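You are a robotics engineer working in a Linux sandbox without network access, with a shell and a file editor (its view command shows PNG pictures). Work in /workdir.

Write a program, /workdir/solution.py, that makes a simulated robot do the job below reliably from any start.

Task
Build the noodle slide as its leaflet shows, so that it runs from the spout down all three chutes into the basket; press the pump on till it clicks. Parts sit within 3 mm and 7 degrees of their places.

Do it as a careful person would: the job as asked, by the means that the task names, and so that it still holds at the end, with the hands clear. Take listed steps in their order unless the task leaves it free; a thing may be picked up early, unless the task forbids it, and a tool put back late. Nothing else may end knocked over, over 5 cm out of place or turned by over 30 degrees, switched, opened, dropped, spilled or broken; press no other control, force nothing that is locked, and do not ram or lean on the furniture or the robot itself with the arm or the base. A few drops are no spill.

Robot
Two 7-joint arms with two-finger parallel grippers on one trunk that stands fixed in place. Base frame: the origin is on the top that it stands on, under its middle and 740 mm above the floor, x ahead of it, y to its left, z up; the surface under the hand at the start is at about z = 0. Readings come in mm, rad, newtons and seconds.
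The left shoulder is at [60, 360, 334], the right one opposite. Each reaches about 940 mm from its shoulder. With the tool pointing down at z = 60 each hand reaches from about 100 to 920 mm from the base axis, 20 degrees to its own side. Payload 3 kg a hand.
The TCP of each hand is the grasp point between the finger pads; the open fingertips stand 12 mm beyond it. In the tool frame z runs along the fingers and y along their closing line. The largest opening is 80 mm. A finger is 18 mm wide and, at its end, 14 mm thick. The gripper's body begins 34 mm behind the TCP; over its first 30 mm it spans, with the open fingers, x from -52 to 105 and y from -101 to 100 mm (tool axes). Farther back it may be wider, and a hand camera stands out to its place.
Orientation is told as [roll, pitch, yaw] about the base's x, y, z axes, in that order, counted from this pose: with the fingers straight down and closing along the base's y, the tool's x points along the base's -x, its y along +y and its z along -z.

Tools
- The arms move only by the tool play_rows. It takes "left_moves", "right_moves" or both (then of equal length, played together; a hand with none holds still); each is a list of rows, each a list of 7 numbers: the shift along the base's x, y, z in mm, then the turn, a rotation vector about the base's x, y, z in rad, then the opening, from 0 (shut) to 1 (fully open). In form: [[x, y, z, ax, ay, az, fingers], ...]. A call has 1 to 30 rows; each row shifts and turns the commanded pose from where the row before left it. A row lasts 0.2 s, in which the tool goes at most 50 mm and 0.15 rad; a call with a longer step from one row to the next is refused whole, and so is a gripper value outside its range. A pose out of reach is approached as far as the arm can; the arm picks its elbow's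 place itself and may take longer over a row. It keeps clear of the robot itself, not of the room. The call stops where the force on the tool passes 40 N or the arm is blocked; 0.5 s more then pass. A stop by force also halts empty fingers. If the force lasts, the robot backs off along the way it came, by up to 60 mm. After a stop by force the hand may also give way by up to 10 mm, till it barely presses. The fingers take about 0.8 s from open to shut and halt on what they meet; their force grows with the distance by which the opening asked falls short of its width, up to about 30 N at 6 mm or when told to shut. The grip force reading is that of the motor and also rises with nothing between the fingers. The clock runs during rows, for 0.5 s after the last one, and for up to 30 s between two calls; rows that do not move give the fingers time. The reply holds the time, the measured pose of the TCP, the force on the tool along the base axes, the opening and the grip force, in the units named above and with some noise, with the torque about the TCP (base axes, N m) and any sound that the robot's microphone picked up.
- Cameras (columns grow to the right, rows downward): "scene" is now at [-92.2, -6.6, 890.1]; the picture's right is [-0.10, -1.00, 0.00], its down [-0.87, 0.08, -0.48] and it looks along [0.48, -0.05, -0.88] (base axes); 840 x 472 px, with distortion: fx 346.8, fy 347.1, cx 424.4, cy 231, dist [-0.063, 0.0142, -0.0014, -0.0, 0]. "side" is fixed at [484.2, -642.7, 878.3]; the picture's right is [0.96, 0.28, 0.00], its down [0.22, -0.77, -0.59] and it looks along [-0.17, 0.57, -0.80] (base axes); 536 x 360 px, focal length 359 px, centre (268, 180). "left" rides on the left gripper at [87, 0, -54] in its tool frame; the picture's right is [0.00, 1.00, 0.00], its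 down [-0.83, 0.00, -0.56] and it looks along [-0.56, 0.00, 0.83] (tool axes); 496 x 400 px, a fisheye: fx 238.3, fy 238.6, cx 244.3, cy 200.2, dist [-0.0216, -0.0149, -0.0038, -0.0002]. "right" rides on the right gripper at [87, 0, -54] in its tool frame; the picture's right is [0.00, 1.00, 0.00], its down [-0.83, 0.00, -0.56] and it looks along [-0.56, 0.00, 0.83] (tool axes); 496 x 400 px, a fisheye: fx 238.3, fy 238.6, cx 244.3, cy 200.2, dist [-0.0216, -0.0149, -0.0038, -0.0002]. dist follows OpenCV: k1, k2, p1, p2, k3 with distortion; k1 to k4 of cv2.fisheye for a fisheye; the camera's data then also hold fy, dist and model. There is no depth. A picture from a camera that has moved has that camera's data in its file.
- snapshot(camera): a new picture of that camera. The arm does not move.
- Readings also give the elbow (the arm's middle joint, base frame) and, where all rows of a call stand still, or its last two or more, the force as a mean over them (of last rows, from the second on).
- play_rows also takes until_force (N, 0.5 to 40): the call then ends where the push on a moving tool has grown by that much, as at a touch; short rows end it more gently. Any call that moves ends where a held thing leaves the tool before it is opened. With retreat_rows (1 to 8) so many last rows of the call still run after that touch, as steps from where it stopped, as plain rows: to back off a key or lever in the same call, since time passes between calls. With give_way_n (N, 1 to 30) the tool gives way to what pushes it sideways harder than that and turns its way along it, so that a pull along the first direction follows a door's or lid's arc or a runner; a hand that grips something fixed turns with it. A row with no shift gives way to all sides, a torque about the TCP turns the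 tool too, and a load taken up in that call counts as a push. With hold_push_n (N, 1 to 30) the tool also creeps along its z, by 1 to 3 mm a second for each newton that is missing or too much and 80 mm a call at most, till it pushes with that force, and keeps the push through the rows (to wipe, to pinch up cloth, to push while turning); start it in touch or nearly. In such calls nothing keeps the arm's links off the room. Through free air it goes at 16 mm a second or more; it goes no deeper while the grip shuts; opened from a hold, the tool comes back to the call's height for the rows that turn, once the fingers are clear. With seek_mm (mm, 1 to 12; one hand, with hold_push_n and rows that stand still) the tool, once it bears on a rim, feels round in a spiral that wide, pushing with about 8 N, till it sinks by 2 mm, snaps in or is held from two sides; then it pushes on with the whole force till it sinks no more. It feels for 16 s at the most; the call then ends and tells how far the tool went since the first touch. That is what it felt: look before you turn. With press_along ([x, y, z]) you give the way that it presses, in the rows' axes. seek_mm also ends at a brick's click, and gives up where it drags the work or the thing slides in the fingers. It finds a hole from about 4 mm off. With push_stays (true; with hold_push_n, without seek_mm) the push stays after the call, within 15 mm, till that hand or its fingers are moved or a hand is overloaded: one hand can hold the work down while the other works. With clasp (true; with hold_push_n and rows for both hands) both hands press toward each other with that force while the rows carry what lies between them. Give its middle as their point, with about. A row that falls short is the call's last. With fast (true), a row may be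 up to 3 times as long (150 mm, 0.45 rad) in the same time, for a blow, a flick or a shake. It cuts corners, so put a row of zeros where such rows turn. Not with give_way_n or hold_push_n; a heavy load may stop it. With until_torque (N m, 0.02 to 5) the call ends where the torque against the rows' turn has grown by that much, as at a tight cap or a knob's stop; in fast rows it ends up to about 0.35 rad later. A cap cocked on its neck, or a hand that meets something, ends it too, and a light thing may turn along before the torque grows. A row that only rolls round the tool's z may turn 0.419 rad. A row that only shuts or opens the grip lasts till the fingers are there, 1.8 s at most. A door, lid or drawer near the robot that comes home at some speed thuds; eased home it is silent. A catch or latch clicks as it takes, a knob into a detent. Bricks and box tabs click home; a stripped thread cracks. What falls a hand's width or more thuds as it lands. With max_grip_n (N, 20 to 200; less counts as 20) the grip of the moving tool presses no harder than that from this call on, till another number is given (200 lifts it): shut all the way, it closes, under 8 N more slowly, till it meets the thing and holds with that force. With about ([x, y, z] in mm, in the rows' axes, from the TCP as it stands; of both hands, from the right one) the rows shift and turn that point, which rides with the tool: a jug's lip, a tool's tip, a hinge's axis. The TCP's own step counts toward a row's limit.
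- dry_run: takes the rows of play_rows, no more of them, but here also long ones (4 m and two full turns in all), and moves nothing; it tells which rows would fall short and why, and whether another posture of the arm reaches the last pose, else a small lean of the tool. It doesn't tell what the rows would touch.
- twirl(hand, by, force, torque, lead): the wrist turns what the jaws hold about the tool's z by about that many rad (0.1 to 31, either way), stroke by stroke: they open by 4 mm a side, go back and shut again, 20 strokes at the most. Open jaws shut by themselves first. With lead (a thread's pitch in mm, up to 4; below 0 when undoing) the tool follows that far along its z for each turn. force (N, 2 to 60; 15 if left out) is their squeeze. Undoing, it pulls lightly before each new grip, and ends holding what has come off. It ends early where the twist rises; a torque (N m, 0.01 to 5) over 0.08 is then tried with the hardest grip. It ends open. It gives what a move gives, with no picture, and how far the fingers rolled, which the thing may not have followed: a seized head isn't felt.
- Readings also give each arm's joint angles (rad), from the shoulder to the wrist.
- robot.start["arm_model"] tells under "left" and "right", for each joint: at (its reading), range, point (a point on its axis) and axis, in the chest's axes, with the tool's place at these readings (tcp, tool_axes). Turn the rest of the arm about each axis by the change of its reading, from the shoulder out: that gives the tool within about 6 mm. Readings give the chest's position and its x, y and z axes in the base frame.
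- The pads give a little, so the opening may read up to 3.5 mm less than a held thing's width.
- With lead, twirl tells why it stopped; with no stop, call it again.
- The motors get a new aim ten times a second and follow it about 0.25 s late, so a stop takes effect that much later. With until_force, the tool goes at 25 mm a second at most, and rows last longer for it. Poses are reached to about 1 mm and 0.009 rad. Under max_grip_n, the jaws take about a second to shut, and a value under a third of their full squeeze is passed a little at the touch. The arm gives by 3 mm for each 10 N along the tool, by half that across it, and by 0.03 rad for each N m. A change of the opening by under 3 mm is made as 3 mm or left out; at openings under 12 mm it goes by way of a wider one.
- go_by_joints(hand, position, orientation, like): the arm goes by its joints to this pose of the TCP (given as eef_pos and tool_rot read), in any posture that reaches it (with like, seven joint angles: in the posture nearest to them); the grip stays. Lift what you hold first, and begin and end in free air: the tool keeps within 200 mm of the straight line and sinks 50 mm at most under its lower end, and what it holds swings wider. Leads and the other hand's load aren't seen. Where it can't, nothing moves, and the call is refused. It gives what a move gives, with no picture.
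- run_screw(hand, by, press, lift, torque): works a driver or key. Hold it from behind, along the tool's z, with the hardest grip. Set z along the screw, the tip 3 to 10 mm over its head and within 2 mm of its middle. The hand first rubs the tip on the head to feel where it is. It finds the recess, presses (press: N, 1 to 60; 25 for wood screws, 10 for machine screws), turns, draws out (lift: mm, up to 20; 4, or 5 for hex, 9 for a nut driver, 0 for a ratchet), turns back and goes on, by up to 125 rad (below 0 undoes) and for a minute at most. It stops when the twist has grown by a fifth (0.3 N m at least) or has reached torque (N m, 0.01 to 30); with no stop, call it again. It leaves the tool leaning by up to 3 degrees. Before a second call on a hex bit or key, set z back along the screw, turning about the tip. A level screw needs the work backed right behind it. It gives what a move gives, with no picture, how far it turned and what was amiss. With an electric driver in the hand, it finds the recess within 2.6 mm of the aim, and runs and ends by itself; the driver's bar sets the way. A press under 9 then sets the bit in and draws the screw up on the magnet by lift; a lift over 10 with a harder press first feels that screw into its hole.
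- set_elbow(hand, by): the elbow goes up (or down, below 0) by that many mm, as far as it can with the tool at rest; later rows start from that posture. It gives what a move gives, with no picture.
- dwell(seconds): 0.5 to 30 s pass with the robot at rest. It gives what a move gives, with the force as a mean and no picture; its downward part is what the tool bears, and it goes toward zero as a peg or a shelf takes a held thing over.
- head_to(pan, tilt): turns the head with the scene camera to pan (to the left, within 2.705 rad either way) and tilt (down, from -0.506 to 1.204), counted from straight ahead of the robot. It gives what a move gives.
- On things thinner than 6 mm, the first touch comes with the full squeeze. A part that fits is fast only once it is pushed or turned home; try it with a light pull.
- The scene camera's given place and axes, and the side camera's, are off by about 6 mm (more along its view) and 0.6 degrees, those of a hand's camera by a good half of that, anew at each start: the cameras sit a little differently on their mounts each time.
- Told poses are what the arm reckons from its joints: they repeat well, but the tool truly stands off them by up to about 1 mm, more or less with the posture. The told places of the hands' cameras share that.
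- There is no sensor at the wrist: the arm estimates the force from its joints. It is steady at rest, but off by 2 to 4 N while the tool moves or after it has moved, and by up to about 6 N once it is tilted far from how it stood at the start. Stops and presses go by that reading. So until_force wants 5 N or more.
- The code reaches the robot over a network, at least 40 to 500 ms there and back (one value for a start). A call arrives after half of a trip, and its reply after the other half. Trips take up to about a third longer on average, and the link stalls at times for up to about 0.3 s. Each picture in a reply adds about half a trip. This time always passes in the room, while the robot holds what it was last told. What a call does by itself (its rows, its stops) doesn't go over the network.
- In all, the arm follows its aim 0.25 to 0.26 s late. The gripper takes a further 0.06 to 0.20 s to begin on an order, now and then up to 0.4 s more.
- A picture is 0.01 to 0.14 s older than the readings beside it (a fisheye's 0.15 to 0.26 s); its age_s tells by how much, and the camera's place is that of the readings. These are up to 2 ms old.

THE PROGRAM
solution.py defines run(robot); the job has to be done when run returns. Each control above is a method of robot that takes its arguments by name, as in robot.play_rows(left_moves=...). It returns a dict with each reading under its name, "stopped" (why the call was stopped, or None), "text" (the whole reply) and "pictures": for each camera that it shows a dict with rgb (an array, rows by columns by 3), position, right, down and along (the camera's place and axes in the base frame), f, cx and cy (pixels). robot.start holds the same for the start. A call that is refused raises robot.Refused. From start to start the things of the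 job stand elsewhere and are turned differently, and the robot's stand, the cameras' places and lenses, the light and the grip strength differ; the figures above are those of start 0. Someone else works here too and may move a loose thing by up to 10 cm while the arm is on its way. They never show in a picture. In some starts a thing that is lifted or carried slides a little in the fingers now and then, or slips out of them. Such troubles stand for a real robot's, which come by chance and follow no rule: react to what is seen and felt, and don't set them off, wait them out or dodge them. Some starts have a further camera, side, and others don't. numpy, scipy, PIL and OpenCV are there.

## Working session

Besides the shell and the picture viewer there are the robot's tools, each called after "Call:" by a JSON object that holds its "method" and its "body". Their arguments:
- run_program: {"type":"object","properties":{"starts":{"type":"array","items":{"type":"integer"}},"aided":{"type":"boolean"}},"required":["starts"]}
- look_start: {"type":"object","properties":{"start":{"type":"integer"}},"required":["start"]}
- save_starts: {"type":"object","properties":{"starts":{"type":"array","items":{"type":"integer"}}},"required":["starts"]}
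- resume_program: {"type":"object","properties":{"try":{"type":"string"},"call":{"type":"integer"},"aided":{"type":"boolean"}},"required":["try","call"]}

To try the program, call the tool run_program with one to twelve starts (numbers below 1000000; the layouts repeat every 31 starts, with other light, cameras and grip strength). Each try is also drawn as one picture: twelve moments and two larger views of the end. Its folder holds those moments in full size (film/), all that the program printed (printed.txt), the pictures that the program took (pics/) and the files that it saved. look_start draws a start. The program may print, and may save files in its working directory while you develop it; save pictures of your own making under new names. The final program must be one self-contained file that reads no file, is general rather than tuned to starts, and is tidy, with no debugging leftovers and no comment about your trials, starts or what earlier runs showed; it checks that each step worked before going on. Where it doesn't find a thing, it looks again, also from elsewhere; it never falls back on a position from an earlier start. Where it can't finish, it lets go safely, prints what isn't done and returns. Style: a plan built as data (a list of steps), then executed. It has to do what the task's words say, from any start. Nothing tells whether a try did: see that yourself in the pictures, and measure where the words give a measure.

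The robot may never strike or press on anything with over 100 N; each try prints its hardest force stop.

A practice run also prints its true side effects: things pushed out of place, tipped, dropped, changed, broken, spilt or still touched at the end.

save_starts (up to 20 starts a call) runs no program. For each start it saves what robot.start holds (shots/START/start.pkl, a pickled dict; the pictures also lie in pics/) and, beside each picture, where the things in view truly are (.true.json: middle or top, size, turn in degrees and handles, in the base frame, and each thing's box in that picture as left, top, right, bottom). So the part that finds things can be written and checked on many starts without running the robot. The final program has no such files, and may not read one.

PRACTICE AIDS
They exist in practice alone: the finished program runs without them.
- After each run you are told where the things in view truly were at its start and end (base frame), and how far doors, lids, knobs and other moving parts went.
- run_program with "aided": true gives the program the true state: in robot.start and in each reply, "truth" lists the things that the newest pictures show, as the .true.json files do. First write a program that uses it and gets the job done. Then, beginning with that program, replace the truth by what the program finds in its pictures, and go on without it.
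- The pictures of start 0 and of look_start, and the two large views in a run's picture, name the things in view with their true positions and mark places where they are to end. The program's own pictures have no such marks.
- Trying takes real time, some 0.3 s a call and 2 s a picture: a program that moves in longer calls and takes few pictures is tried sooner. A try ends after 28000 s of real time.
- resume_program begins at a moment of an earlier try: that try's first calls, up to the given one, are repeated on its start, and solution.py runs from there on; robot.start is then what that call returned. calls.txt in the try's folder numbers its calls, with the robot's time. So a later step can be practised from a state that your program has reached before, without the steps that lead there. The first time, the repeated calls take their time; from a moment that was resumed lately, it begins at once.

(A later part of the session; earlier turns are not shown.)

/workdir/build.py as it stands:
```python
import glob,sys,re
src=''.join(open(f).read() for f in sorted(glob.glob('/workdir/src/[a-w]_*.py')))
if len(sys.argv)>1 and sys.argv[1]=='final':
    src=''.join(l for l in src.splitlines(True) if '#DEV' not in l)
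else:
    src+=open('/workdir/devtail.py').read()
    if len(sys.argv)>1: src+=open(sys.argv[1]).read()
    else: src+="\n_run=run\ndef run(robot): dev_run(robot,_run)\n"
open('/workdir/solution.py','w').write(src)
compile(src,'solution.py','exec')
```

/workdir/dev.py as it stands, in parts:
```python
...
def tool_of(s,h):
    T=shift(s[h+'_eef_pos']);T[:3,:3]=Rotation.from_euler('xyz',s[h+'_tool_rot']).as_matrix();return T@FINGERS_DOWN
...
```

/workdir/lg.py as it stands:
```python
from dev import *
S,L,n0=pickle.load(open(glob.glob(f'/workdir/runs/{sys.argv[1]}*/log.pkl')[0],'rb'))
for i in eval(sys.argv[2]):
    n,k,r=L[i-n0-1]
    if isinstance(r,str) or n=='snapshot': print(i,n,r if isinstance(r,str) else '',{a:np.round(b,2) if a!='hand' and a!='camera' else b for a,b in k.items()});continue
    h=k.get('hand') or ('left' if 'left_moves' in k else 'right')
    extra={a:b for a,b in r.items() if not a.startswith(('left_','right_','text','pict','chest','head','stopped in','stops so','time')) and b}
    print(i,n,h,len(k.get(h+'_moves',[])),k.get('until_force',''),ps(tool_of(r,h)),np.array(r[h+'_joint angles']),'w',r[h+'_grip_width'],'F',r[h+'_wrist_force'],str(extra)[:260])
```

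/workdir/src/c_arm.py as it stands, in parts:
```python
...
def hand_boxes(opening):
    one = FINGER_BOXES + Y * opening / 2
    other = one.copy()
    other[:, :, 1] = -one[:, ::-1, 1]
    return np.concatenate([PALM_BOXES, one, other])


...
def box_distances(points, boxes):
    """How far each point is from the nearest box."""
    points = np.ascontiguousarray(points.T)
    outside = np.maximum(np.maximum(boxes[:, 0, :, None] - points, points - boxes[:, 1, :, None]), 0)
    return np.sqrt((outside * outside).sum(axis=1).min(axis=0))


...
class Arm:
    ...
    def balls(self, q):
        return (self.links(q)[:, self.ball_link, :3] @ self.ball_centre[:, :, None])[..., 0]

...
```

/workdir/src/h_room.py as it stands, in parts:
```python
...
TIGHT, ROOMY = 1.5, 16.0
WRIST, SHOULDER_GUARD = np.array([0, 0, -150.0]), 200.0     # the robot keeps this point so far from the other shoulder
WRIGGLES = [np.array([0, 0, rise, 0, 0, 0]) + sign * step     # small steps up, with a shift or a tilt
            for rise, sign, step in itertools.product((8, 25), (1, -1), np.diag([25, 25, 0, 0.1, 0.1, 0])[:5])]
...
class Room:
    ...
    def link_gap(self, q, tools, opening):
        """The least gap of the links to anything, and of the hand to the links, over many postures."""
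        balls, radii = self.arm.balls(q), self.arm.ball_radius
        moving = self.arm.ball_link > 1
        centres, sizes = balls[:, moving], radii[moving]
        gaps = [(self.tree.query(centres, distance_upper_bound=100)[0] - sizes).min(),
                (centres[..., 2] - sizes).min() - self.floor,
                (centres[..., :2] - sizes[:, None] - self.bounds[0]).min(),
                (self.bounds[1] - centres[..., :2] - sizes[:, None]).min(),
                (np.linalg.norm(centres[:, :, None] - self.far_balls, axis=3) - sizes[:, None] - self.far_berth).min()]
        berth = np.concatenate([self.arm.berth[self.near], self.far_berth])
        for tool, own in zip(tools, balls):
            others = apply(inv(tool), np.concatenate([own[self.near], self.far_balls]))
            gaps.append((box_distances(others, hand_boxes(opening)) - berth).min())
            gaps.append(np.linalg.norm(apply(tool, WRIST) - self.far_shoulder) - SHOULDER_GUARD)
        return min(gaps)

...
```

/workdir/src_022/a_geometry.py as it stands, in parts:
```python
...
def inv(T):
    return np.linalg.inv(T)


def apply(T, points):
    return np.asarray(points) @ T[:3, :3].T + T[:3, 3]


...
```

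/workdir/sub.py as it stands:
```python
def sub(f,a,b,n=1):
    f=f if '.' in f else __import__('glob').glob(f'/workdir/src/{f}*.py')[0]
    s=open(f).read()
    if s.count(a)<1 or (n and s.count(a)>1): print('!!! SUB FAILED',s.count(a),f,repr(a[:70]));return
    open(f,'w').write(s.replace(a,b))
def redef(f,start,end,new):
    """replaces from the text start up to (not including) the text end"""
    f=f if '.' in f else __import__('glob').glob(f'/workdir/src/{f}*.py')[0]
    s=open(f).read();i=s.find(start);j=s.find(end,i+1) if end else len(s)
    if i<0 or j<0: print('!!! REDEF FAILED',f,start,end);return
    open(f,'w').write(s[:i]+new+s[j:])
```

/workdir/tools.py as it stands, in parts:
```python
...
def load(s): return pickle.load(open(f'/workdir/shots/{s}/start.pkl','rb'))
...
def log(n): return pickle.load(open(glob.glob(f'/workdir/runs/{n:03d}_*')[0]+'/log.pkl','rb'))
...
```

```bash
cd /workdir && cat src/f_find.py; sed -n 1,200p src/e_fit.py
```

```text
# ---------------------------------------------------------------------------
# Finding things: colour proposes poses, edges decide
# ---------------------------------------------------------------------------

def colour_vote(views, colour, points, known):
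    """The share of the views in which each point has the colour, leaving out what known things account for."""
    total, count = np.zeros(len(points)), np.full(len(points), 0.3)
    for view in views:
        free = np.ones(view.rgb.shape[:2], np.float32)
        for skin in (thing.skin for thing in known if thing.kind.colour == colour):
            outline = view.pixels(skin)
            outline = outline[view.shows(skin, outline)]
            if len(outline):
                cv2.fillConvexPoly(free, cv2.convexHull(np.int32(outline.round())), 0)
        pixels = view.pixels(points)
        shown = view.shows(points, pixels) * sample(free, pixels)
        total += view.match(colour, pixels) * shown
        count += shown
    return total / count


@functools.cache
def templates(kind):
    """The kind at rest in many ways: the cell size, and for each way a pose, cells on it and cells beside it."""
    mesh, found = kind.mesh, []
    cell = max(5.0, mesh.radius / 20)
    for roll, pitch in kind.attitudes:
        turns = 1 if kind.round_body and pitch % 180 == 0 else 16 if mesh.radius < 60 else 36
        for yaw in kind.yaws or np.arange(turns) * 360 / turns:
            pose = turn(Z, yaw) @ turn(Y, pitch) @ turn(X, roll) @ shift(-mesh.middle)
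            pose = shift(0, 0, BASIN_FLOOR - apply(pose, mesh.corners)[:, 2].min()) @ pose
            skin = apply(pose, mesh.skin)
            on = np.unique(np.round(skin[skin[:, 2] < kind.band] / cell).astype(int), axis=0)
            half = np.abs(on[:, :2]).max() + 3
            footprint = np.zeros((2 * half + 1,) * 2, bool)
            footprint[on[:, 0] + half, on[:, 1] + half] = True
            away = ndimage.distance_transform_edt(~ndimage.binary_fill_holes(footprint))
            ring = np.argwhere((away > 0.9) & (away < 2.3)) - half
            spread = np.arange(120)
            beside = np.column_stack([ring[spread * len(ring) // 120], on[spread * 7919 % len(on), 2]])
            found.append((pose, on[spread * len(on) // 120], beside))
    return cell, *(np.array(column) for column in zip(*found))


@functools.cache
def square_ends(kind):
    """A round part's socket and peg, which alone tell how it is turned."""
    sheets = [("any", socket())] + [("any", peg(kind.top))] * bool(kind.top)
    return Kind("ends", "any", Mesh(*sheets, spacing=1.5))


def nearest_views(views, point, count):
    seen = [v for v in views if v.shows(point, v.pixels(point))]
    return sorted(seen, key=lambda v: np.linalg.norm(v.eye - point) / v.focal[0])[:count]


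def colour_share(thing, colour, patch, views, others):
    """How much of the colour the views have on a patch of the thing, and on how many samples they show the patch."""
    own = patch[::len(patch) // 60 + 1]
    points, total, count = apply(thing.pose, own), 0.0, 0
    for view in views:
        pixels, eye = view.pixels(points), apply(inv(thing.pose), view.eye)
        shown = view.shows(points, pixels) & ~hidden_by(others, view.eye, points)
        shown &= thing.kind.mesh.depth(eye, unit(own - eye)) > np.linalg.norm(own - eye, axis=1) - 12
        total += view.match(colour, pixels)[shown].sum()
        count += shown.sum()
    return total, count


def likeness(thing, views, others, leniency=1.0):
    """How well edges and colours bear out the thing; 0 where it is not in view. Leniency makes up for weak colours."""
    shares = [colour_share(thing, colour, patch, views, others) for colour, patch in thing.kind.mesh.patches if colour != "any"]
    body = ramp(shares[0][0] / (shares[0][1] + 4), 0.08, 0.35)
    fills = [ramp(total / count, -0.25, 0.3) for total, count in shares if count > 5]
    return edge_support(thing, views, others) * min(1.0, leniency * body * np.mean(fills or 0))


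def overlaps(thing, other):
    """Whether much of the thing would lie in the other, or under the leaflet."""
    axes = 2 if other.kind is LEAFLET else 3
    return np.mean(cKDTree(other.skin[:, :axes]).query(thing.skin[::3, :axes], distance_upper_bound=5)[0] < 5) > 0.3


def upright_tie(thing, z, give):
    """Ties a thing to standing straight at a height, within so many mm."""
    guess = upright(*place_of(thing.pose)[:2], z, yaw_of(thing.pose))
    return {thing: (guess, stiffness(thing.pose, guess, [100, 100, give, 0.05, 0.05, 100]))}


def best_fit(kind, guesses, views, others, reaches):
    """The guessed pose that fits best once it is refined, as (likeness, thing)."""
    tried = []
    for pose in guesses:
        thing = Thing(kind, pose)
        fit([thing], views, others, reaches, None if kind in PARTS else upright_tie(thing, 0, 0.05))
        tried.append((likeness(thing, views, others), thing))
    return max(tried, key=lambda entry: entry[0])


def settle_peg(thing, views, others):
    """Turns a round part about its axis to where its peg and socket fit the views best. Tells how well they do."""
    ends, angles = square_ends(thing.kind), np.arange(0, 90, 5)
    support = [edge_support(Thing(ends, thing.pose @ turn(Z, a)), views, [thing, *others]) for a in angles]
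    smooth = ndimage.gaussian_filter1d(support, 0.8, mode="wrap")
    if smooth.max() > 0.08:
        thing.pose = thing.pose @ turn(Z, wrap(angles[smooth.argmax()], 90))
    return smooth.max()


def colour_volume(views, colour, known, grid):
    """The colour's vote on a grid of points, worked out only where a coarse look finds some."""
    coarse = grid[1::3, 1::3, ::2]
    rough = colour_vote(views, colour, coarse.reshape(-1, 3), known).reshape(coarse.shape[:3])
    likely = cv2.resize(np.uint8(ndimage.maximum_filter(rough.max(axis=2), 3) > 0.2), grid.shape[1::-1]) > 0
    vote = np.zeros(grid.shape[:3], np.float32)
    vote[likely] = colour_vote(views, colour, grid[likely].reshape(-1, 3), known).reshape(-1, grid.shape[2])
    for thing in known:
        cells = np.round((thing.skin - grid[0, 0, 0]) / (grid[1, 1, 1] - grid[0, 0, 0])).astype(int)
        vote[tuple(cells[((cells >= 0) & (cells < vote.shape)).all(axis=1)].T)] = -1
        if thing.kind is LEAFLET:
            vote[cKDTree(thing.skin[:, :2]).query(grid[:, :, 0, :2], distance_upper_bound=15)[0] < 15] = -1
    vote[ndimage.minimum_filter(vote, 3) < 0] = 0
    return vote


def proposals(kind, views, known, low, high, lift):
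    """Places between two corners, up to lift above the table, and how well each template fits the colours there."""
    cell, _, on, beside = templates(kind)
    margin, height, lifts = np.abs(beside[..., :2]).max(), on[..., 2].max() + 1, int(lift / cell) + 1
    xs, ys = (np.arange(a - margin * cell, b + (margin + 1) * cell, cell) for a, b in zip(low, high))
    grid = np.stack(np.meshgrid(xs, ys, np.arange(height + lifts - 1) * cell, indexing="ij"), axis=-1)
    vote = colour_volume(views, kind.colour, known, grid)
    strongest = np.lib.stride_tricks.sliding_window_view(vote, height, axis=2).max(axis=3)
    spots = np.argwhere(strongest[margin:-margin, margin:-margin, ::2] > (0.4 if kind in PARTS else -1))
    spots = spots * [1, 1, 2] + [margin, margin, 0]
    strides = np.array(vote.strides) // vote.itemsize
    index, flat = (spots @ strides)[:, None], vote.ravel()
    scores = [flat[index + a].mean(axis=1) - flat[index + b].mean(axis=1) for a, b in zip(on @ strides, beside @ strides)]
    return grid[tuple(spots.T)], np.array(scores)


def levelled(thing):
    """The pose, turned about the thing's middle till its axis is upright or level, whichever is nearer."""
    tilt, axis = tilt_of(thing.pose), np.cross(thing.pose[:3, 2], Z)
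    return shift(thing.middle) @ turn(axis, wrap(tilt, 90)) @ shift(-thing.middle) @ thing.pose


def best_rival(thing, views, others, reaches):
    """The thing or one of its look-alike poses, whichever fits best, as (likeness, thing)."""
    kind, tried = thing.kind, []
    steepest = max(tilt_of(pose) for pose in templates(kind)[1]) + 15
    for pose in [thing.pose] + [levelled(thing)] * kind.round_body:
        for rival in [pose] + [pose @ move for move in kind.rivals if tilt_of(pose @ move) < steepest]:
            _, seen = best_fit(kind, [rival], views, others, reaches)
            if kind.keyed:
                settle_peg(seen, views, others)
            tried.append(best_fit(kind, [seen.pose], views, others, (2, 2)))
    return max(tried, key=lambda entry: entry[0])


def seen_near(kind, guesses, views, others, cell):
    """The best fit within a cell or so of the guessed poses, as a list of (likeness, thing); empty if it is poor."""
    close = nearest_views(views, apply(guesses[0], kind.mesh.middle), 7)
    if len(close) < min(2, len(views)):
        return []
    _, thing = best_fit(kind, guesses, close, others, (1.4 * cell, cell, 3))
    score, thing = best_rival(thing, close, others, (cell, 4, 3))
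    DEBUG and print('   ',kind.name,round(score,2),thing.middle.round(),len(close))  #DEV
    thing.views = close
    return [(score, thing)] if score > CONVINCING and not any(overlaps(thing, other) for other in others) else []


def witnesses(thing, others):
    """Those of the thing's views that show enough of it, and bear it out each on its own."""
    edges = [match_edges(view, thing, others, 2) for view in thing.views]
    return [view for view, seen in zip(thing.views, edges)
            if seen is not None and seen.length.sum() > 50 and likeness(thing, [view], others) > 0.8 * CONVINCING]


def find(kind, views, known, low, high, wanted, lift=0.0):
    """Up to so many things of a kind, other than the known ones, as (likeness, thing), best first."""
    cell, poses = templates(kind)[:2]
    places, scores = proposals(kind, views, known, low, high, lift)
    found = []
    for _ in range(wanted + 7):
        if scores.max(initial=0) < 0.12 or sum(score > CERTAIN and len(thing.views) > 2 for score, thing in found) == wanted:
            break
        near = np.linalg.norm(places - places[scores.max(axis=0).argmax()], axis=1) < 12 + kind.mesh.radius / 5
        local = np.where(near, scores, 0)
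        guesses = [shift(places[local[k].argmax()]) @ poses[k] for k in np.argsort(-local.max(axis=1))[:14]]
        scores[:, near] = 0
        for score, thing in seen_near(kind, guesses, views, known + [thing for _, thing in found], cell):
            found.append((score, thing))
            scores[:, cKDTree(thing.skin[:, :2]).query(places[:, :2])[0] < 8] = 0
    return sorted(found, key=lambda entry: -entry[0])


# ---------------------------------------------------------------------------
# Fitting a shape's edges to pictures
# ---------------------------------------------------------------------------

CONVINCING = 0.16     # the least likeness at which a thing counts as seen
CERTAIN = 0.24        # and the least at which it needs no second look
STRIKING = 0.30       # and the least at which two pictures are enough
GAMMA = 2.2           # blur is even only in linear light
DEBUG = False  #DEV


@dataclass(eq=False)
class Thing:
    kind: "Kind"
    pose: np.ndarray
    views: list = field(default_factory=list)       # pictures that show it where it now is
    clicked: bool = False

    @property
    def middle(self):
        return apply(self.pose, self.kind.mesh.middle)

    @property
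    def skin(self):
        return apply(self.pose, self.kind.mesh.skin)


def hidden_by(things, eye, points):
    """Which points lie behind one of the things."""
    distance = np.linalg.norm(points - eye, axis=1)
    rays = (points - eye) / distance[:, None]
    hidden = np.zeros(len(points), bool)
    for thing in things:
        offset, radius = thing.middle - eye, thing.kind.mesh.radius
        along = rays @ offset
        near = (offset @ offset - along ** 2 < radius ** 2) & (along - radius < distance) & ~hidden
        if near.any():
            depth = thing.kind.mesh.depth(apply(inv(thing.pose), eye), rays[near] @ thing.pose[:3, :3])
            hidden[near] = depth < distance[near] - 2.0
    return hidden


@dataclass
class Edges:
    """A thing's visible edge samples in one view, and where the picture has edges near them."""
    points: np.ndarray
    across: np.ndarray      # px that a sample moves across its edge for a shift of 1 mm
    length: np.ndarray      # px of edge that it stands for
    offset: np.ndarray      # px to the edge in the picture
    merit: np.ndarray


def match_edges(view, thing, others, reach):
    """Looks up to reach px to both sides of each visible edge sample."""
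    mesh, pose, eye = thing.kind.mesh, thing.pose, view.eye
    own_eye = apply(inv(pose), eye)
    facing = np.einsum("nkj,nj->nk", mesh.edge_faces, mesh.edge_points - own_eye) < 0
    outline = facing[:, 0] != facing[:, 1]
    index = np.flatnonzero(outline | (facing[:, 0] & mesh.edge_sharp))
    if thing not in view.pads:
        points = apply(pose, mesh.edge_points[index])
        index = index[view.shows(points, view.pixels(points))]
    stride = len(index) // 600 + 1
    index = index[::stride]
    distance = np.linalg.norm(mesh.edge_points[index] - own_eye, axis=1)
    rays = (mesh.edge_points[index] - own_eye) / distance[:, None]
    across = np.cross(rays, mesh.edge_spans[index])
    length = np.linalg.norm(across, axis=1) * stride * view.focal[0] / distance
    across = unit(across) * np.sign(np.sum(across * mesh.edge_faces[index].sum(axis=1), axis=1))[:, None]
    points = apply(pose, mesh.edge_points[index])
    keep = (mesh.depth(own_eye, unit(rays + across * 1e-4)) > distance - 1.5) & ~hidden_by(others, eye, points)
    if keep.sum() < 8:
        return None
    index, points, distance, length = index[keep], points[keep], distance[keep], length[keep]
    across = across[keep] @ pose[:3, :3].T
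    middle = view.pixels(points)
    stroke = view.pixels(points + across * (distance / view.focal[0])[:, None]) - middle
    steps = np.arange(-round(2 * reach) - 5, round(2 * reach) + 6) / 2
    line = middle[:, None] + stroke[:, None] * steps[:, None]
    rgb, match = sample(view.rgb, line), np.zeros(line.shape[:2])
    for colour in np.unique(mesh.edge_colours[index]):
        own = mesh.edge_colours[index] == colour
        match[own] = view.match(COLOURS[colour], line[own])
    light = rgb ** GAMMA / 255
    slope = np.linalg.norm(light[:, 5:-3] - light[:, 3:-5], axis=2)
    contrast = np.linalg.norm(rgb[:, 5:-3] - rgb[:, 3:-5], axis=2) / (rgb[:, 4:-4].mean(axis=2) + 40)
    drop = (match[:, :-8] + match[:, 2:-6] - match[:, 6:-2] - match[:, 8:]) / 2
    merit = contrast / (contrast + 0.15) * (0.6 + 0.6 * drop * outline[index, None])
    peak = (slope[:, 1:-1] >= slope[:, :-2]) & (slope[:, 1:-1] > slope[:, 2:])
    merit = merit[:, 1:-1] * peak
    steps = steps[5:-5]
    best = np.argmax(merit * (1 - 0.5 * (steps / reach) ** 2), axis=1)
    row = np.arange(len(best))
    before, at, after = (slope[row, best + k] for k in range(3))
    offset = steps[best] + np.clip(0.25 * (after - before) / (2 * at - before - after + 1e-6), -0.3, 0.3)
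    return Edges(points, across * (view.focal[0] / distance)[:, None], length, offset, merit[row, best])


def stiffness(pose, about, sigmas):
    """Weights that tie a pose to a guess: three sigmas in mm, three in degrees, along the axes of about."""
    lever = np.cross(np.eye(3), place_of(about) - place_of(pose))
    rows = np.block([[np.eye(3), -lever], [np.zeros((3, 3)), np.eye(3)]])
    rows = np.kron(np.eye(2), about[:3, :3].T) @ rows
    rows /= (np.array(sigmas) * np.repeat([1, np.pi / 180], 3))[:, None]
    return rows.T @ rows


def fit(things, views, others=(), reaches=(4, 3, 2, 2), ties=None, mounts=()):
    """Moves the things (and the camera mounts that are given) till their edges meet those in the views.

    ties maps a thing to a pose that is guessed for it and the stiffness of that guess."""
    size = 6 * (len(things) + len(mounts))
    for reach in reaches:
        rows, offsets, weights = [np.zeros((0, size))], [np.zeros(0)], [np.zeros(0)]
        for view, thing in [(v, t) for v in views for t in (*things, *(v.pads if mounts else ()))]:
            edges = match_edges(view, thing, [t for t in (*things, *others) if t is not thing], reach)
            if edges is None:
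                continue
            J = np.zeros((len(edges.points), size))
            if thing in things:
                k = things.index(thing)
                J[:, 6 * k:6 * k + 6] = np.hstack([edges.across, np.cross(edges.points - place_of(thing.pose), edges.across)])
            for k, mount in enumerate(mounts, len(things)):
                if mount is view.mount:
                    axes = view.pose[:3, :3]
                    J[:, 6 * k:6 * k + 6] = -np.hstack([edges.across @ axes, np.cross(edges.points - view.eye, edges.across) @ axes])
            rows.append(J)
            offsets.append(edges.offset)
            weights.append(edges.merit * edges.length / max(1.0, edges.length.sum() / 250))
        J, offset, weight = np.concatenate(rows), np.concatenate(offsets), np.concatenate(weights)
        tied = np.diag(np.resize([0.05] * 3 + [20.0] * 3, size))
        pull = np.zeros(size)
        guesses = [(thing.pose, *(ties or {}).get(thing, (thing.pose, np.zeros((6, 6))))) for thing in things]
        guesses += [(mount, np.eye(4), stiffness(mount, mount, [2, 2, 5, 0.3, 0.3, 0.3])) for mount in mounts]
        for k, (now, guess, stiff) in enumerate(guesses):
            tied[6 * k:6 * k + 6, 6 * k:6 * k + 6] += stiff
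            pull[6 * k:6 * k + 6] = stiff @ step_between(now, guess)
        step = np.zeros(size)
        for tolerance in (0.7 * reach, 0.4 * reach, 0.25 * reach):
            w = weight / (1 + ((offset - J @ step) / tolerance) ** 2)
            step = np.linalg.solve(J.T @ (J * w[:, None]) + tied, J.T @ (w * offset) + pull)
        for k, thing in enumerate(things):
            thing.pose = nudged(thing.pose, step[6 * k:6 * k + 6])
        for k, mount in enumerate(mounts, len(things)):
            mount[:] = mount @ nudged(np.eye(4), step[6 * k:6 * k + 6])


def fit_near(kind, guess, views, others, reaches, sigmas, about=None):
    """A thing of the kind, fitted while tied to a guessed pose by sigmas along the axes of about (or its own)."""
    thing = Thing(kind, guess)
    fit([thing], views, others, reaches, {thing: (guess, stiffness(guess, guess if about is None else about, sigmas))})
    return thing


def edge_support(thing, views, others=()):
    """How well the pictures bear out the thing's edges, from 0 to about 0.7."""
    found = [e for e in (match_edges(v, thing, others, 2) for v in views) if e is not None]
    if not found:
        return 0.0
    return (sum(np.sum(e.length * e.merit / (1 + (e.offset / 0.7) ** 2)) for e in found)
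            / sum(e.length.sum() for e in found))
```

```bash
cd /workdir && export OMP_NUM_THREADS=1 OPENBLAS_NUM_THREADS=1; (timeout 560 python t37.py "[('022_start93',93),('022_start95',95),('022_start97',97),('022_start99',99),('022_start102',102),('022_start104',104)]" > tmp/o1.txt 2>&1 &  timeout 560 python t37.py "[('022_start94',94),('022_start96',96),('022_start98',98),('022_start100',100),('022_start101',101),('022_start103',103)]" > tmp/o2.txt 2>&1; wait); cat tmp/o1.txt tmp/o2.txt
```

```text
022_start93 le0.73 ba0.32 di0.46 pu0.46/t91 sp0.35 ch[off 7]0.48/t82 ch0.47 ch0.44 jo0.44 jo0.43 jo0.43 jo0.39 jo0.36 jo0.35/t90 ri0.38 missing [] 29s
Traceback (most recent call last):
  File "/workdir/t37.py", line 23, in <module>
    t0=time.process_time();shop,views=offsurvey(run);print(run,compare(shop,s),'%.0fs'%(time.process_time()-t0),flush=True)
                                      ~~~~~~~~~^^^^^
  File "/workdir/t37.py", line 8, in offsurvey
    V,M=surveyviews(run);shop=Shop(Rig(Sim()));shop.rig.mounts=M
        ~~~~~~~~~~~^^^^^
  File "/workdir/t37.py", line 5, in surveyviews
    rig=Rig(Fake());V=logviews(run,rig.mounts);n=min(pickle.load(open(glob.glob(f'runs/{run}*/states.pkl')[0],'rb'))[0])
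                      ~~~~~~~~^^^^^^^^^^^^^^^^
  File "/workdir/dev.py", line 75, in logviews
    R=Replay(run);rig=Rig(Fake());rig.state=dict(R.start);V={};REC[0]=None
  File "/workdir/dev.py", line 63, in __init__
    s.start,s.log,s.n0=(*pickle.load(open(glob.glob(f'/workdir/runs/{run}*/log.pkl')[0],'rb')),0)[:3];s.n=0;REC[0]=s
                                          ~~~~~~~~~~~~~~~~~~~~~~~~~~~~~~~~~~~~~~~~~~^^^
IndexError: list index out of range
022_start94 le[off 19]0.68 ba[off 7]0.27/t14 di0.44 pu[off 7]0.41/t90 sp0.37 ch0.45 ch0.44 ch0.41 jo0.41 jo0.41 jo0.40/t60 jo0.39 jo0.38/t90 jo0.36 ri0.32 missing [] 30s
Traceback (most recent call last):
  File "/workdir/t37.py", line 23, in <module>
    t0=time.process_time();shop,views=offsurvey(run);print(run,compare(shop,s),'%.0fs'%(time.process_time()-t0),flush=True)
                                      ~~~~~~~~~^^^^^
  File "/workdir/t37.py", line 8, in offsurvey
    V,M=surveyviews(run);shop=Shop(Rig(Sim()));shop.rig.mounts=M
        ~~~~~~~~~~~^^^^^
  File "/workdir/t37.py", line 5, in surveyviews
    rig=Rig(Fake());V=logviews(run,rig.mounts);n=min(pickle.load(open(glob.glob(f'runs/{run}*/states.pkl')[0],'rb'))[0])
                      ~~~~~~~~^^^^^^^^^^^^^^^^
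  File "/workdir/dev.py", line 75, in logviews
    R=Replay(run);rig=Rig(Fake());rig.state=dict(R.start);V={};REC[0]=None
  File "/workdir/dev.py", line 63, in __init__
    s.start,s.log,s.n0=(*pickle.load(open(glob.glob(f'/workdir/runs/{run}*/log.pkl')[0],'rb')),0)[:3];s.n=0;REC[0]=s
                                          ~~~~~~~~~~~~~~~~~~~~~~~~~~~~~~~~~~~~~~~~~~^^^
IndexError: list index out of range
```

```bash
cd /workdir && export OMP_NUM_THREADS=1 OPENBLAS_NUM_THREADS=1; ls runs/022*/log.pkl | tr '\n' ' '; (timeout 560 python t37.py "[('022_start99',99),('022_start104',104),('020_start35',35),('020_start42',42)]" > tmp/o1.txt 2>&1 &  timeout 560 python t37.py "[('022_start98',98),('022_start100',100),('022_start101',101),('020_start44',44)]" > tmp/o2.txt 2>&1; wait); tail -n 5 tmp/o1.txt tmp/o2.txt | cut -c1-250; cat resm.sh; cat devtail.py
```

```text
runs/022_start100/log.pkl runs/022_start101/log.pkl runs/022_start102/log.pkl runs/022_start104/log.pkl runs/022_start93/log.pkl runs/022_start94/log.pkl runs/022_start98/log.pkl runs/022_start99/log.pkl ==> tmp/o1.txt <==
022_start99 le0.67 ba0.33 di[off 10]0.42/t68 pu0.43/t91 sp[off 7]0.40/t26 ch0.43 ch0.43 ch0.43 jo0.45 jo0.44 jo0.43/t69 jo0.40/t90 jo0.40/t90 jo0.35/t90 ri0.34 missing [] 34s
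022_start104 le[off 20]0.70 ba0.29 di0.41 pu0.38/t89 sp0.40 ch0.46 ch0.44 ch0.43 jo0.40 jo0.39 jo0.38 jo0.38 jo0.37 jo0.37 ri0.32 missing [] 29s
020_start35 le[off 19]0.60 ba0.28 di0.43 pu0.45/t91 sp[off 7]0.39/t21 ch0.40 ch0.38 ch0.38 jo0.41 jo0.41 jo0.40 jo0.39 jo0.37/t24 jo0.33/t90 ri0.36 missing [] 29s
020_start42 le[off 20]0.63 ba0.36 di0.45 pu0.45/t89 sp0.31 ch0.39 ch0.37 ch0.34 jo0.43 jo0.42 jo0.42 jo0.41 jo0.40 jo0.40 ri0.34 missing [] 30s

==> tmp/o2.txt <==
022_start98 le[off 18]0.68 ba0.34 di0.45 pu0.46/t90 sp0.40 ch0.44 ch0.43 ch0.42 jo0.42 jo0.42 jo0.41 jo0.40 jo0.40 jo0.38 ri0.38 missing [] 29s
022_start100 le0.62 ba0.34 di[off 7]0.47/t71 pu0.46/t90 sp0.36 ch0.44 ch0.42 ch0.42 jo0.43 jo0.42 jo0.42 jo0.42 jo0.40 jo0.40/t44 ri0.35 missing [] 27s
022_start101 le0.49 ba0.32 di0.41 pu0.26/t49 sp0.36 ch0.40 ch0.36 ch[off 8]0.36/t14 jo0.41 jo0.38 jo0.36 jo0.37 jo0.37/t22 jo0.36 ri0.31 missing [] 28s
020_start44 le[off 19]0.58 ba0.28 di0.41 pu0.42/t90 sp0.39 ch0.46 ch0.41 ch0.40 jo0.36 jo0.37 jo0.35 jo0.35/t91 jo0.31/t90 jo0.28/t90 ri0.29 missing [] 31s
#!/bin/bash
# resm.sh "[('022_start98',135),...]" [number of steps to do]
cat > e_res.py <<EOT
def run(robot):
    import glob
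    def miss(case):
        S=pickle.load(open(glob.glob(f'/workdir/runs/{case[0]}*/states.pkl')[0],'rb'))[0][case[1]]['state']
        return sum(np.abs(np.subtract(S[k],robot.start[k])).sum() for k in ('left_eef_pos','right_eef_pos','left_joint angles','right_joint angles','time'))
    run,n=min($1,key=miss);print('resume',run,n)
    def body(rec):
        rec.n=n;shop=restore(resumed(rec),run,n);B=Builder(shop)
        done=[s for s in PLAN if B.is_done(s)]
        PLAN[:]=PLAN[:len(done)+${2:-99}]
        print('left',len(carry_out(B)));clear_hands(B)
    dev_run(robot,body)
EOT
python build.py e_res.py

import pickle, time, traceback, os
def ps(v):
    if isinstance(v,np.ndarray) and v.shape==(4,4):
        if abs(v[2,2])>.9 and np.linalg.norm(v[:3,3])<25 and gap_between(np.eye(4),v)[1]<25:
            return '<%.1f %.1f %.1f|%.1f %.1f %.1f>'%tuple(step_between(np.eye(4),v)*[1,1,1,57.3,57.3,57.3])
        w=v@FINGERS_DOWN if v[2,2]<-.5 else v
        return '(%.1f %.1f %.1f y%.1f t%.1f)'%(*v[:3,3],yaw_of(w),tilt_of(w))
    if isinstance(v,np.ndarray): return str(v.round(1).tolist()).replace(',','')
    if isinstance(v,float): return '%.2f'%v
    return str(v)
NOTES=[];REC=[None]
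def note(*a):
    line=('%d '%REC[0].n if REC[0] else '')+' '.join(ps(v) for v in a);NOTES.append(line)
    if VERBOSE: print(line)
VERBOSE=False
class Recorder:
    def __init__(s,robot,n=0): s.robot=robot;s.start=robot.start;s.Refused=robot.Refused;s.log=[];s.n=n;REC[0]=s
    def __getattr__(s,name):
        def call(**k):
            s.n+=1
            try: r=getattr(s.robot,name)(**k)
            except s.Refused as e:
                s.log.append((name,k,'REFUSED '+str(e)));note('REFUSED',name,e);raise
            s.log.append((name,k,dict(r)))
            if r.get('stopped') and name!='dry_run': note('   stop:',r['stopped'][:90])
            for key in r:
                if 'sound' in key or 'heard' in key: note('   sound:',key,r[key])
            return r
        return call
def dev_run(robot,body):
    rec=Recorder(robot);t0=time.process_time()
    try: body(rec)
    except Exception: traceback.print_exc();NOTES.append(traceback.format_exc())
    print('calls',rec.n,'pics',sum(c[0]=='snapshot' for c in rec.log),'cpu %.0f'%(time.process_time()-t0),'clock',[c[2]['time'] for c in rec.log if 'time' in c[2] and not isinstance(c[2],str)][-1:])
    pickle.dump((STATES,RAW),open('states.pkl','wb'));pickle.dump((dict(robot.start),rec.log,rec.n-len(rec.log)),open('log.pkl','wb'));open('notes.txt','w').write('\n'.join(NOTES)+'\n')
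def resumed(robot):
    S=pickle.load(open('/workdir/shots/0/start.pkl','rb'))
    robot.start={**S,**robot.start};return Rig(robot)
STATES={};RAW={};KN={k.name:k for k in (LEAFLET,BASIN,PAD,*PARTS)}
def dump(shop):
    if not isinstance(shop.rig.robot,Recorder) or shop.hold: return
    def th(t):
        for v in t.views:
            if id(v) not in RAW:
                d={k:x for k,x in v.__dict__.items() if k not in('colours','mount')};d['rgb']=v.rgb.astype('u1');d['pads']=[]
                d['cam']=[c for c,m in shop.rig.mounts.items() if m is v.mount][0];RAW[id(v)]=d;KEEP.append(v)
        return t.kind.name,t.pose.copy(),[id(v) for v in t.views],t.clicked
    STATES[REC[0].n]=dict(basin=th(shop.basin),loose=[th(t) for t in shop.loose],
        stacks={k:[th(t) for t in v] for k,v in shop.stacks.items()},mounts={k:m.copy() for k,m in shop.rig.mounts.items()},asked=dict(shop.rig.asked),state={k:v for k,v in shop.rig.state.items() if k!='pictures'})
KEEP=[]
def restore(rig,run,n=None):
    import glob
    S,raw=pickle.load(open(glob.glob(f'/workdir/runs/{run}*/states.pkl')[0],'rb'));S=S[n or min(S)];shop=Shop(rig);V={}
    for c in rig.mounts: rig.mounts[c][:]=S['mounts'][c]
    def view(i):
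        if i not in V:
            v=V[i]=View.__new__(View);v.__dict__.update(raw[i]);v.rgb=v.rgb.astype('f4');v.colours=colour_maps(v.rgb);v.mount=rig.mounts[v.cam]
        return V[i]
    def th(t): return Thing(KN[t[0]],t[1],[view(i) for i in t[2]],(*t,True)[3])
    shop.basin=th(S['basin']);shop.loose=[th(t) for t in S['loose']+S.get('scenery',[])]
    shop.stacks={k:[th(t) for t in v] for k,v in S['stacks'].items()};rig.asked=S['asked'];shop.floor=FLOOR;shop.saved=S
    return shop
def resume(robot,run,n,steps=None):
    def body(rec):
        rec.n=n;shop=restore(resumed(rec),run,n)
        B=Builder(shop);print('left',len(carry_out(B)));clear_hands(B)
    dev_run(robot,body)
```

```bash
cd /workdir && ./resm.sh "[('022_start104',494),('022_start99',481),('022_start100',113)]" 2
```

```text
(no output)
```

Call:
{"method": "resume_program", "body": {"try": "022_start104", "call": 494}}

```text
start 104: the program ran to its end; ended at 1418 s after 97 calls; force stops 1, the hardest at 57 N; side effects: none; picture: runs/027_start104/film.png
truly, at the start (base frame, mm): noodle slide basin middle [366.0, 94.0, 25.0], turned -88.0 degrees; bamboo joint middle [239.0, -292.0, 36.0], turned 21.0 degrees; bamboo chute middle [207.0, 434.0, 32.0], turned -13.0 degrees; bamboo joint middle [463.0, -224.0, 36.0], turned -139.0 degrees; bamboo joint middle [351.0, -114.0, 36.0], turned -74.0 degrees; bamboo chute middle [341.0, 374.0, 32.0], turned -92.0 degrees; bamboo joint middle [369.0, -199.0, 36.0], turned 19.0 degrees; bamboo joint middle [352.0, -321.0, 36.0], turned 5.0 degrees; bamboo joint middle [400.0, -320.0, 36.0], turned 163.0 degrees; bamboo chute middle [490.0, 474.0, 32.0], turned -76.0 degrees; noodle basket middle [477.0, -124.0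, 33.0], turned -98.0 degrees; spring onion dish middle [238.0, -197.0, 25.0], turned 121.0 degrees; riser pipe middle [457.0, -300.0, 85.0], turned -91.0 degrees; water spout middle [252.0, 279.0, 26.0], turned 8.0 degrees; water pump middle [225.0, -120.0, 28.0], turned -169.0 degrees; noodle slide leaflet middle [662.0, 6.0, 133.0], turned -88.0 degrees
truly, at the end (base frame, mm): noodle slide basin middle [366.0, 94.0, 25.0], turned -88.0 degrees; bamboo joint middle [436.0, 93.0, 148.0], turned -179.0 degrees; bamboo chute middle [386.0, 4.0, 144.0], turned -179.0 degrees; bamboo joint middle [385.0, 4.0, 106.0], turned -89.0 degrees; bamboo joint middle [296.0, 54.0, 64.0], turned -88.0 degrees; bamboo chute middle [296.0, 53.0, 102.0], turned 91.0 degrees; bamboo joint middle [386.0, 4.0, 64.0], turned 91.0 degrees; bamboo joint middle [436.0, 93.0, 64.0], turned -89.0 degrees; bamboo joint middle [436.0, 93.0, 106.0], turned 1.0 degrees; bamboo chute middle [436.0, 94.0, 186.0], turned -89.0 degrees; noodle basket middle [301.0, 167.0, 29.0], turned -144.0 degrees; spring onion dish middle [373.0, 124.0, 53.0], turned -178.0 degrees; riser pipe middle [433.0, 203.0, 158.0], turned 92.0 degrees; water spout middle [433.0, 186.0, 239.0], turned -88.0 degrees; water pump middle [432.0, 204.0, 66.0], turned -178.0 degrees
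resume 022_start104 494
fit spout (black post): the right hand ended 223 mm and 0 degrees short (None)
left 0
calls 591 pics 21 cpu 64 clock [1418.0]
```

```bash
cd /workdir && cut -c1-170 runs/027_start104/notes.txt | head -70
```

```text
494 STEP fit spout (black post) 2
494 effort spout c2
494 pick right (121.7 234.5 15.6 y170.3 t92.0) (123.6 236.6 27.2 y108.0 t30.0) 120.73
499 TROUBLE the right hand ended 223 mm and 0 degrees short (None)
513    basin seen <0.6 0.3 -0.2|0.2 0.0 0.1> 0.29
513 STEP fit spout (black post) 2
513 effort spout c2
513 pick right (121.7 234.5 15.6 y170.3 t92.0) (125.2 227.2 26.4 y86.7 t24.8) 108.76
516    loose seen <-0.0 -0.0 -0.8|-0.4 -0.3 0.9> 0.34 0.15
516 spout (121.6 234.5 15.1 y171.1 t91.5) 0.39 5
519    gripped spout 26.50 25.89 <-1.0 -0.2 1.2|-0.1 0.2 -0.0> [-0.7 -1.7 0.6]
521    held seen <0.5 -0.1 -2.1|-0.8 9.9 4.3> 0.34 24
523 hand over (400.0 -77.3 230.0 y88.3 t61.6) (400.0 -68.7 263.1 y-30.0 t0.0)
530    held seen <-1.4 -0.4 1.3|0.8 -1.7 -2.6> 0.25 24
533    gripped spout 28.10 27.60 <-0.3 0.4 0.3|0.0 0.1 0.2> [-2.3 -0.3 1.1]
539    held seen <2.1 0.4 -1.8|0.3 2.1 1.2> 0.21 108
539 deliver left (589.6 332.8 34.0 y1.0 t2.0)
540 aside (587.1 332.7 8.0 y180.0 t0.0)
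541    stop: stopped in row 17 (left hand): the force on the tool changed by as much as was asked; the 
541    set down (587.5 332.4 1.5 y-179.9 t0.3) [-2.0 0.6 1.7]
555    basin seen <-0.7 0.3 0.5|-0.0 0.1 0.1> 0.36
555 spout (590.4 332.5 -0.2 y-179.4 t0.0) 0.36 4
555 STEP fit spout (black post) 2
555 pick left (590.4 332.5 -0.2 y-179.4 t0.0) (590.4 332.5 27.8 y-179.4 t0.0) 0.00
558    loose seen <-0.6 -0.7 -0.9|-1.2 2.1 0.7> 0.34 0.96
558 spout (590.5 332.6 -0.2 y-179.1 t0.0) 0.33 5
561    gripped spout 28.10 27.60 <-1.3 0.0 -0.4|-0.5 0.2 -0.4> [0.2 1.6 0.9]
563    held seen <0.5 -0.2 -0.4|-0.1 -1.1 -0.2> 0.27 24
563 deliver left (432.6 201.2 248.9 y-87.7 t1.5)
565    held seen <-0.7 0.1 -0.5|0.5 4.2 0.2> 0.39 1
565    basin seen <0.0 -1.1 0.3|-0.1 -0.1 -0.3> 0.36
568    stop: stopped in row 13 (left hand): the force on the tool changed by as much as was asked; the 
568    lowered [0.6 0.2 3.5 0.2 -0.1 0.2] [-1.7 1.0 0.6]
572    placed <-0.9 0.3 0.8|0.1 1.4 0.9> 0.29
575    basin seen <-0.3 0.2 -0.1|0.0 0.1 0.1> 0.37
575    placed <-0.6 0.3 -0.8|-0.8 2.1 -0.8> 0.34
575 STEP inspect basin (all) 0
587    basin seen <0.3 0.2 -0.2|-0.0 0.0 0.1> 0.36
```

```bash
cd /workdir && export OMP_NUM_THREADS=1 OPENBLAS_NUM_THREADS=1; python lg.py 027_start104 "[495,496,497,498,499,500,501]" | cut -c1-420; grep -n "stop:" runs/022_start104/notes.txt | grep -v "as much as was asked" | cut -c1-170 | head
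```

```text
495 play_rows left 6  (340.4 214.9 400.2 y149.7 t7.8) [ 1.25 -0.85 -0.58  2.48 -0.38  1.56 -2.77] w 38.1 F [-2.3, 0.7, 1.0] {"left joints allow a turn about the tool's z of": [1.571, -5.934]}
496 go_by_joints left 0  (380.1 513.3 449.4 y-0.0 t0.3) [-0.43 -0.65 -0.01  2.38 -0.    1.41 -0.44] w 38.1 F [-0.4, -0.4, 0.3] {}
497 play_rows right 2  (380.0 -450.2 450.2 y0.1 t0.2) [-0.29 -0.72  0.01  2.42  0.01  1.44 -0.28] w 41.3 F [0.5, 0.3, 0.6] {"right joints allow a turn about the tool's z of": [3.491, -4.538]}
498 go_by_joints right 0  (134.0 203.2 399.9 y107.9 t29.9) [-0.37  0.67  1.91  2.24 -0.66  0.72 -0.02] w 41.3 F [-0.2, -0.7, -1.3] {}
499 play_rows right 11  (134.9 203.4 310.5 y108.2 t30.1) [-0.26  0.61  1.67  2.34 -0.73  0.48 -0.01] w 41.3 F [-1.5, -2.6, -1.0] {'right hand out of reach, approached as far as the arm can': 'row 4 (row 4: the arm would meet the other arm; short by 15.0 mm and 0.0 rad)', "right joints allow a turn about the tool's z of": [0.349, -0.873]}
500 play_rows right 3  (134.5 203.0 400.3 y108.2 t30.1) [-0.37  0.67  1.91  2.24 -0.65  0.72 -0.03] w 41.3 F [-2.7, -3.2, -1.5] {"right joints allow a turn about the tool's z of": [2.618, -3.84]}
501 go_by_joints right 0  (379.9 -450.0 450.1 y0.0 t0.1) [-0.27 -0.72 -0.    2.43  0.    1.44 -0.28] w 41.3 F [0.5, 0.9, -1.3] {}
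148:277    stop: stopped in row 16 (left hand): the held thing left the tool; the commanded pose is now the
215:393    stop: stopped in row 8 (right hand): the held thing left the tool; the commanded pose is now the
230:428    stop: stopped in row 5 (right hand): the force on the tool passed its limit at 57 N (the reading
257:481    stop: stopped in row 5 (right hand): the held thing left the tool; the commanded pose is now the
```

```bash
cd /workdir && export OMP_NUM_THREADS=1 OPENBLAS_NUM_THREADS=1; cat > tmp/x11.py <<'EOF'
from dev import *
S,L,n0=pickle.load(open('runs/027_start104/log.pkl','rb'))
r=L[499-n0-1][2];T=tool_of(r,'right');sh=ARMS['left'].shoulder
print(T.round(2),np.linalg.norm(apply(T,WRIST)-sh),apply(inv(T),sh))
print(r['left_joint angles'],r['left_elbow'],r['right_elbow'],L[499-n0-1][1]['right_moves'][:5])
B=ARMS['left'].balls(np.array(r['left_joint angles']))[0];A=ARMS['right'];b=A.balls(np.array(r['right_joint angles']))[0]
print((box_distances(apply(inv(T),B),hand_boxes(41))-ARMS['left'].ball_radius).round())
D=np.linalg.norm(b[:,None]-B,axis=2)-A.ball_radius[:,None]-ARMS['left'].ball_radius;print(D.min(),np.unravel_index(D.argmin(),D.shape))
E=pickle.load(open('tmp/met.pkl','rb'))
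for e in E:
    if e[5]: print(e[0],e[1],apply(inv(e[2]),e[3]).round(),np.linalg.norm(apply(e[2],WRIST)-e[3]).round())
EOF
PYTHONPATH=. python tmp/x11.py
```

```text
Traceback (most recent call last):
  File "/workdir/tmp/x11.py", line 1, in <module>
    from dev import *
  File "/workdir/dev.py", line 2, in <module>
    for f in sorted(glob.glob('/workdir/src/[a-w]_*.py')): exec(compile(open(f).read(),f,'exec'))
                                                           ~~~~^^^^^^^^^^^^^^^^^^^^^^^^^^^^^^^^^^
  File "/workdir/src/a_geometry.py", line 6, in <module>
    import cv2
ModuleNotFoundError: No module named 'cv2'
```

```bash
cd /workdir && export OMP_NUM_THREADS=1 OPENBLAS_NUM_THREADS=1; cp tmp/x11.py x11.py; python x11.py
```

```text
[[  0.27  -0.95  -0.16 134.9 ]
 [ -0.82  -0.31   0.48 203.4 ]
 [ -0.5    0.    -0.87 310.5 ]
 [  0.     0.     0.     1.  ]] 270.2150208776377 [-161.     22.24   65.87]
[-0.429, -0.651, -0.014, 2.379, -0.005, 1.41, -0.442] [-55.2, 308.8, 634.9] [247.9, -325.1, 598.9] [[0.42312543796333557, 0.08603203553897742, 0.10000000000002274, 0.0009871397692239332, 0.002141123276655569, 0.0029542064527959405, 0.5125], [0.0, 0.0, -34.6905989232464, 0.0, 0.0, 0.0, 0.5125], [0.0, 0.0, -34.6905989232464, 0.0, 0.0, 0.0, 0.5125], [0.0, 0.0, -34.69059892324651, 0.0, 0.0, 0.0, 0.5125], [0.0, 0.0, -34.690598923246455, 0.0, 0.0, 0.0, 0.5125]]
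[234. 197. 164. 134. 111.  76.  25. 114. 168. 105. 130. 157. 183. 232. 270. 207. 169. 243. 242. 242. 292. 343. 362. 330. 359. 304. 353. 372. 328.]
86.68152166783065 (np.int64(28), np.int64(6))
020_start58/ 492 [-191.  -30. -202.] 201.0
020_start67/ 302 [ 144. -157. -139.] 213.0
022_start100 117 [-175.   86. -165.] 195.0
022_start100 135 [-186.   17. -191.] 191.0
022_start100 149 [-203.   70. -170.] 215.0
022_start100 163 [-187.   65. -152.] 198.0
022_start100 177 [-177.   58. -134.] 187.0
025_start100 4 [-175.   86. -165.] 195.0
025_start100 25 [-153.  -88. -225.] 192.0
025_start100 26 [-153.  -88. -225.] 191.0
025_start100 27 [-153.  -88. -225.] 191.0
025_start100 28 [-153.  -88. -225.] 191.0
025_start100 29 [-153.  -88. -225.] 191.0
025_start100 30 [-153.  -88. -225.] 191.0
```

```bash
cd /workdir && export OMP_NUM_THREADS=1 OPENBLAS_NUM_THREADS=1; cat > x11.py <<'EOF'
from dev import *
E=pickle.load(open('tmp/met.pkl','rb'))
for own in (False,True):
  F=[e for e in E if e[6]==own and not e[5]]
  for z in (12,-50,-100,-150,-200,-250):
    print(own,z,np.sort([np.linalg.norm(apply(e[2],[0,0,z])-e[3]) for e in F])[:8].round())
EOF
python x11.py
```

```text
False 12 [169. 201. 202. 208. 216. 221. 230. 231.]
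False -50 [195. 200. 203. 204. 206. 208. 213. 216.]
False -100 [186. 187. 193. 193. 196. 196. 198. 198.]
False -150 [187. 188. 190. 191. 191. 191. 192. 192.]
False -200 [176. 178. 186. 186. 189. 191. 193. 193.]
False -250 [177. 178. 191. 191. 191. 192. 192. 192.]
True 12 [172. 180. 181. 185. 186. 186. 188. 188.]
True -50 [199. 202. 203. 210. 210. 212. 213. 218.]
True -100 [216. 222. 225. 225. 228. 230. 231. 233.]
True -150 [243. 248. 249. 249. 249. 250. 250. 250.]
True -200 [231. 249. 250. 250. 251. 251. 251. 251.]
True -250 [206. 260. 260. 261. 261. 261. 261. 262.]
```

```bash
cd /workdir && cat > tmp/ed.py <<'EOF'
from sub import *
sub('h_room', '''WRIST, SHOULDER_GUARD = np.array([0, 0, -150.0]), 200.0     # the robot keeps this point so far from the other shoulder
''', '''GUARDED = np.outer((-30, -150), Z)      # points of a hand that the robot keeps off the other arm's shoulder,
GUARD = 200.0                           # and by how much
''')
sub('h_room', "np.linalg.norm(apply(tool, WRIST) - self.far_shoulder) - SHOULDER_GUARD", "np.linalg.norm(apply(tool, GUARDED) - self.far_shoulder, axis=1).min() - GUARD")
EOF
cp tmp/ed.py ed.py; python ed.py; python build.py; grep -n GUARD solution.py
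```

```text
1159:GUARDED = np.outer((-30, -150), Z)      # points of a hand that the robot keeps off the other arm's shoulder,
1160:GUARD = 200.0                           # and by how much
1203:            gaps.append(np.linalg.norm(apply(tool, GUARDED) - self.far_shoulder, axis=1).min() - GUARD)
```

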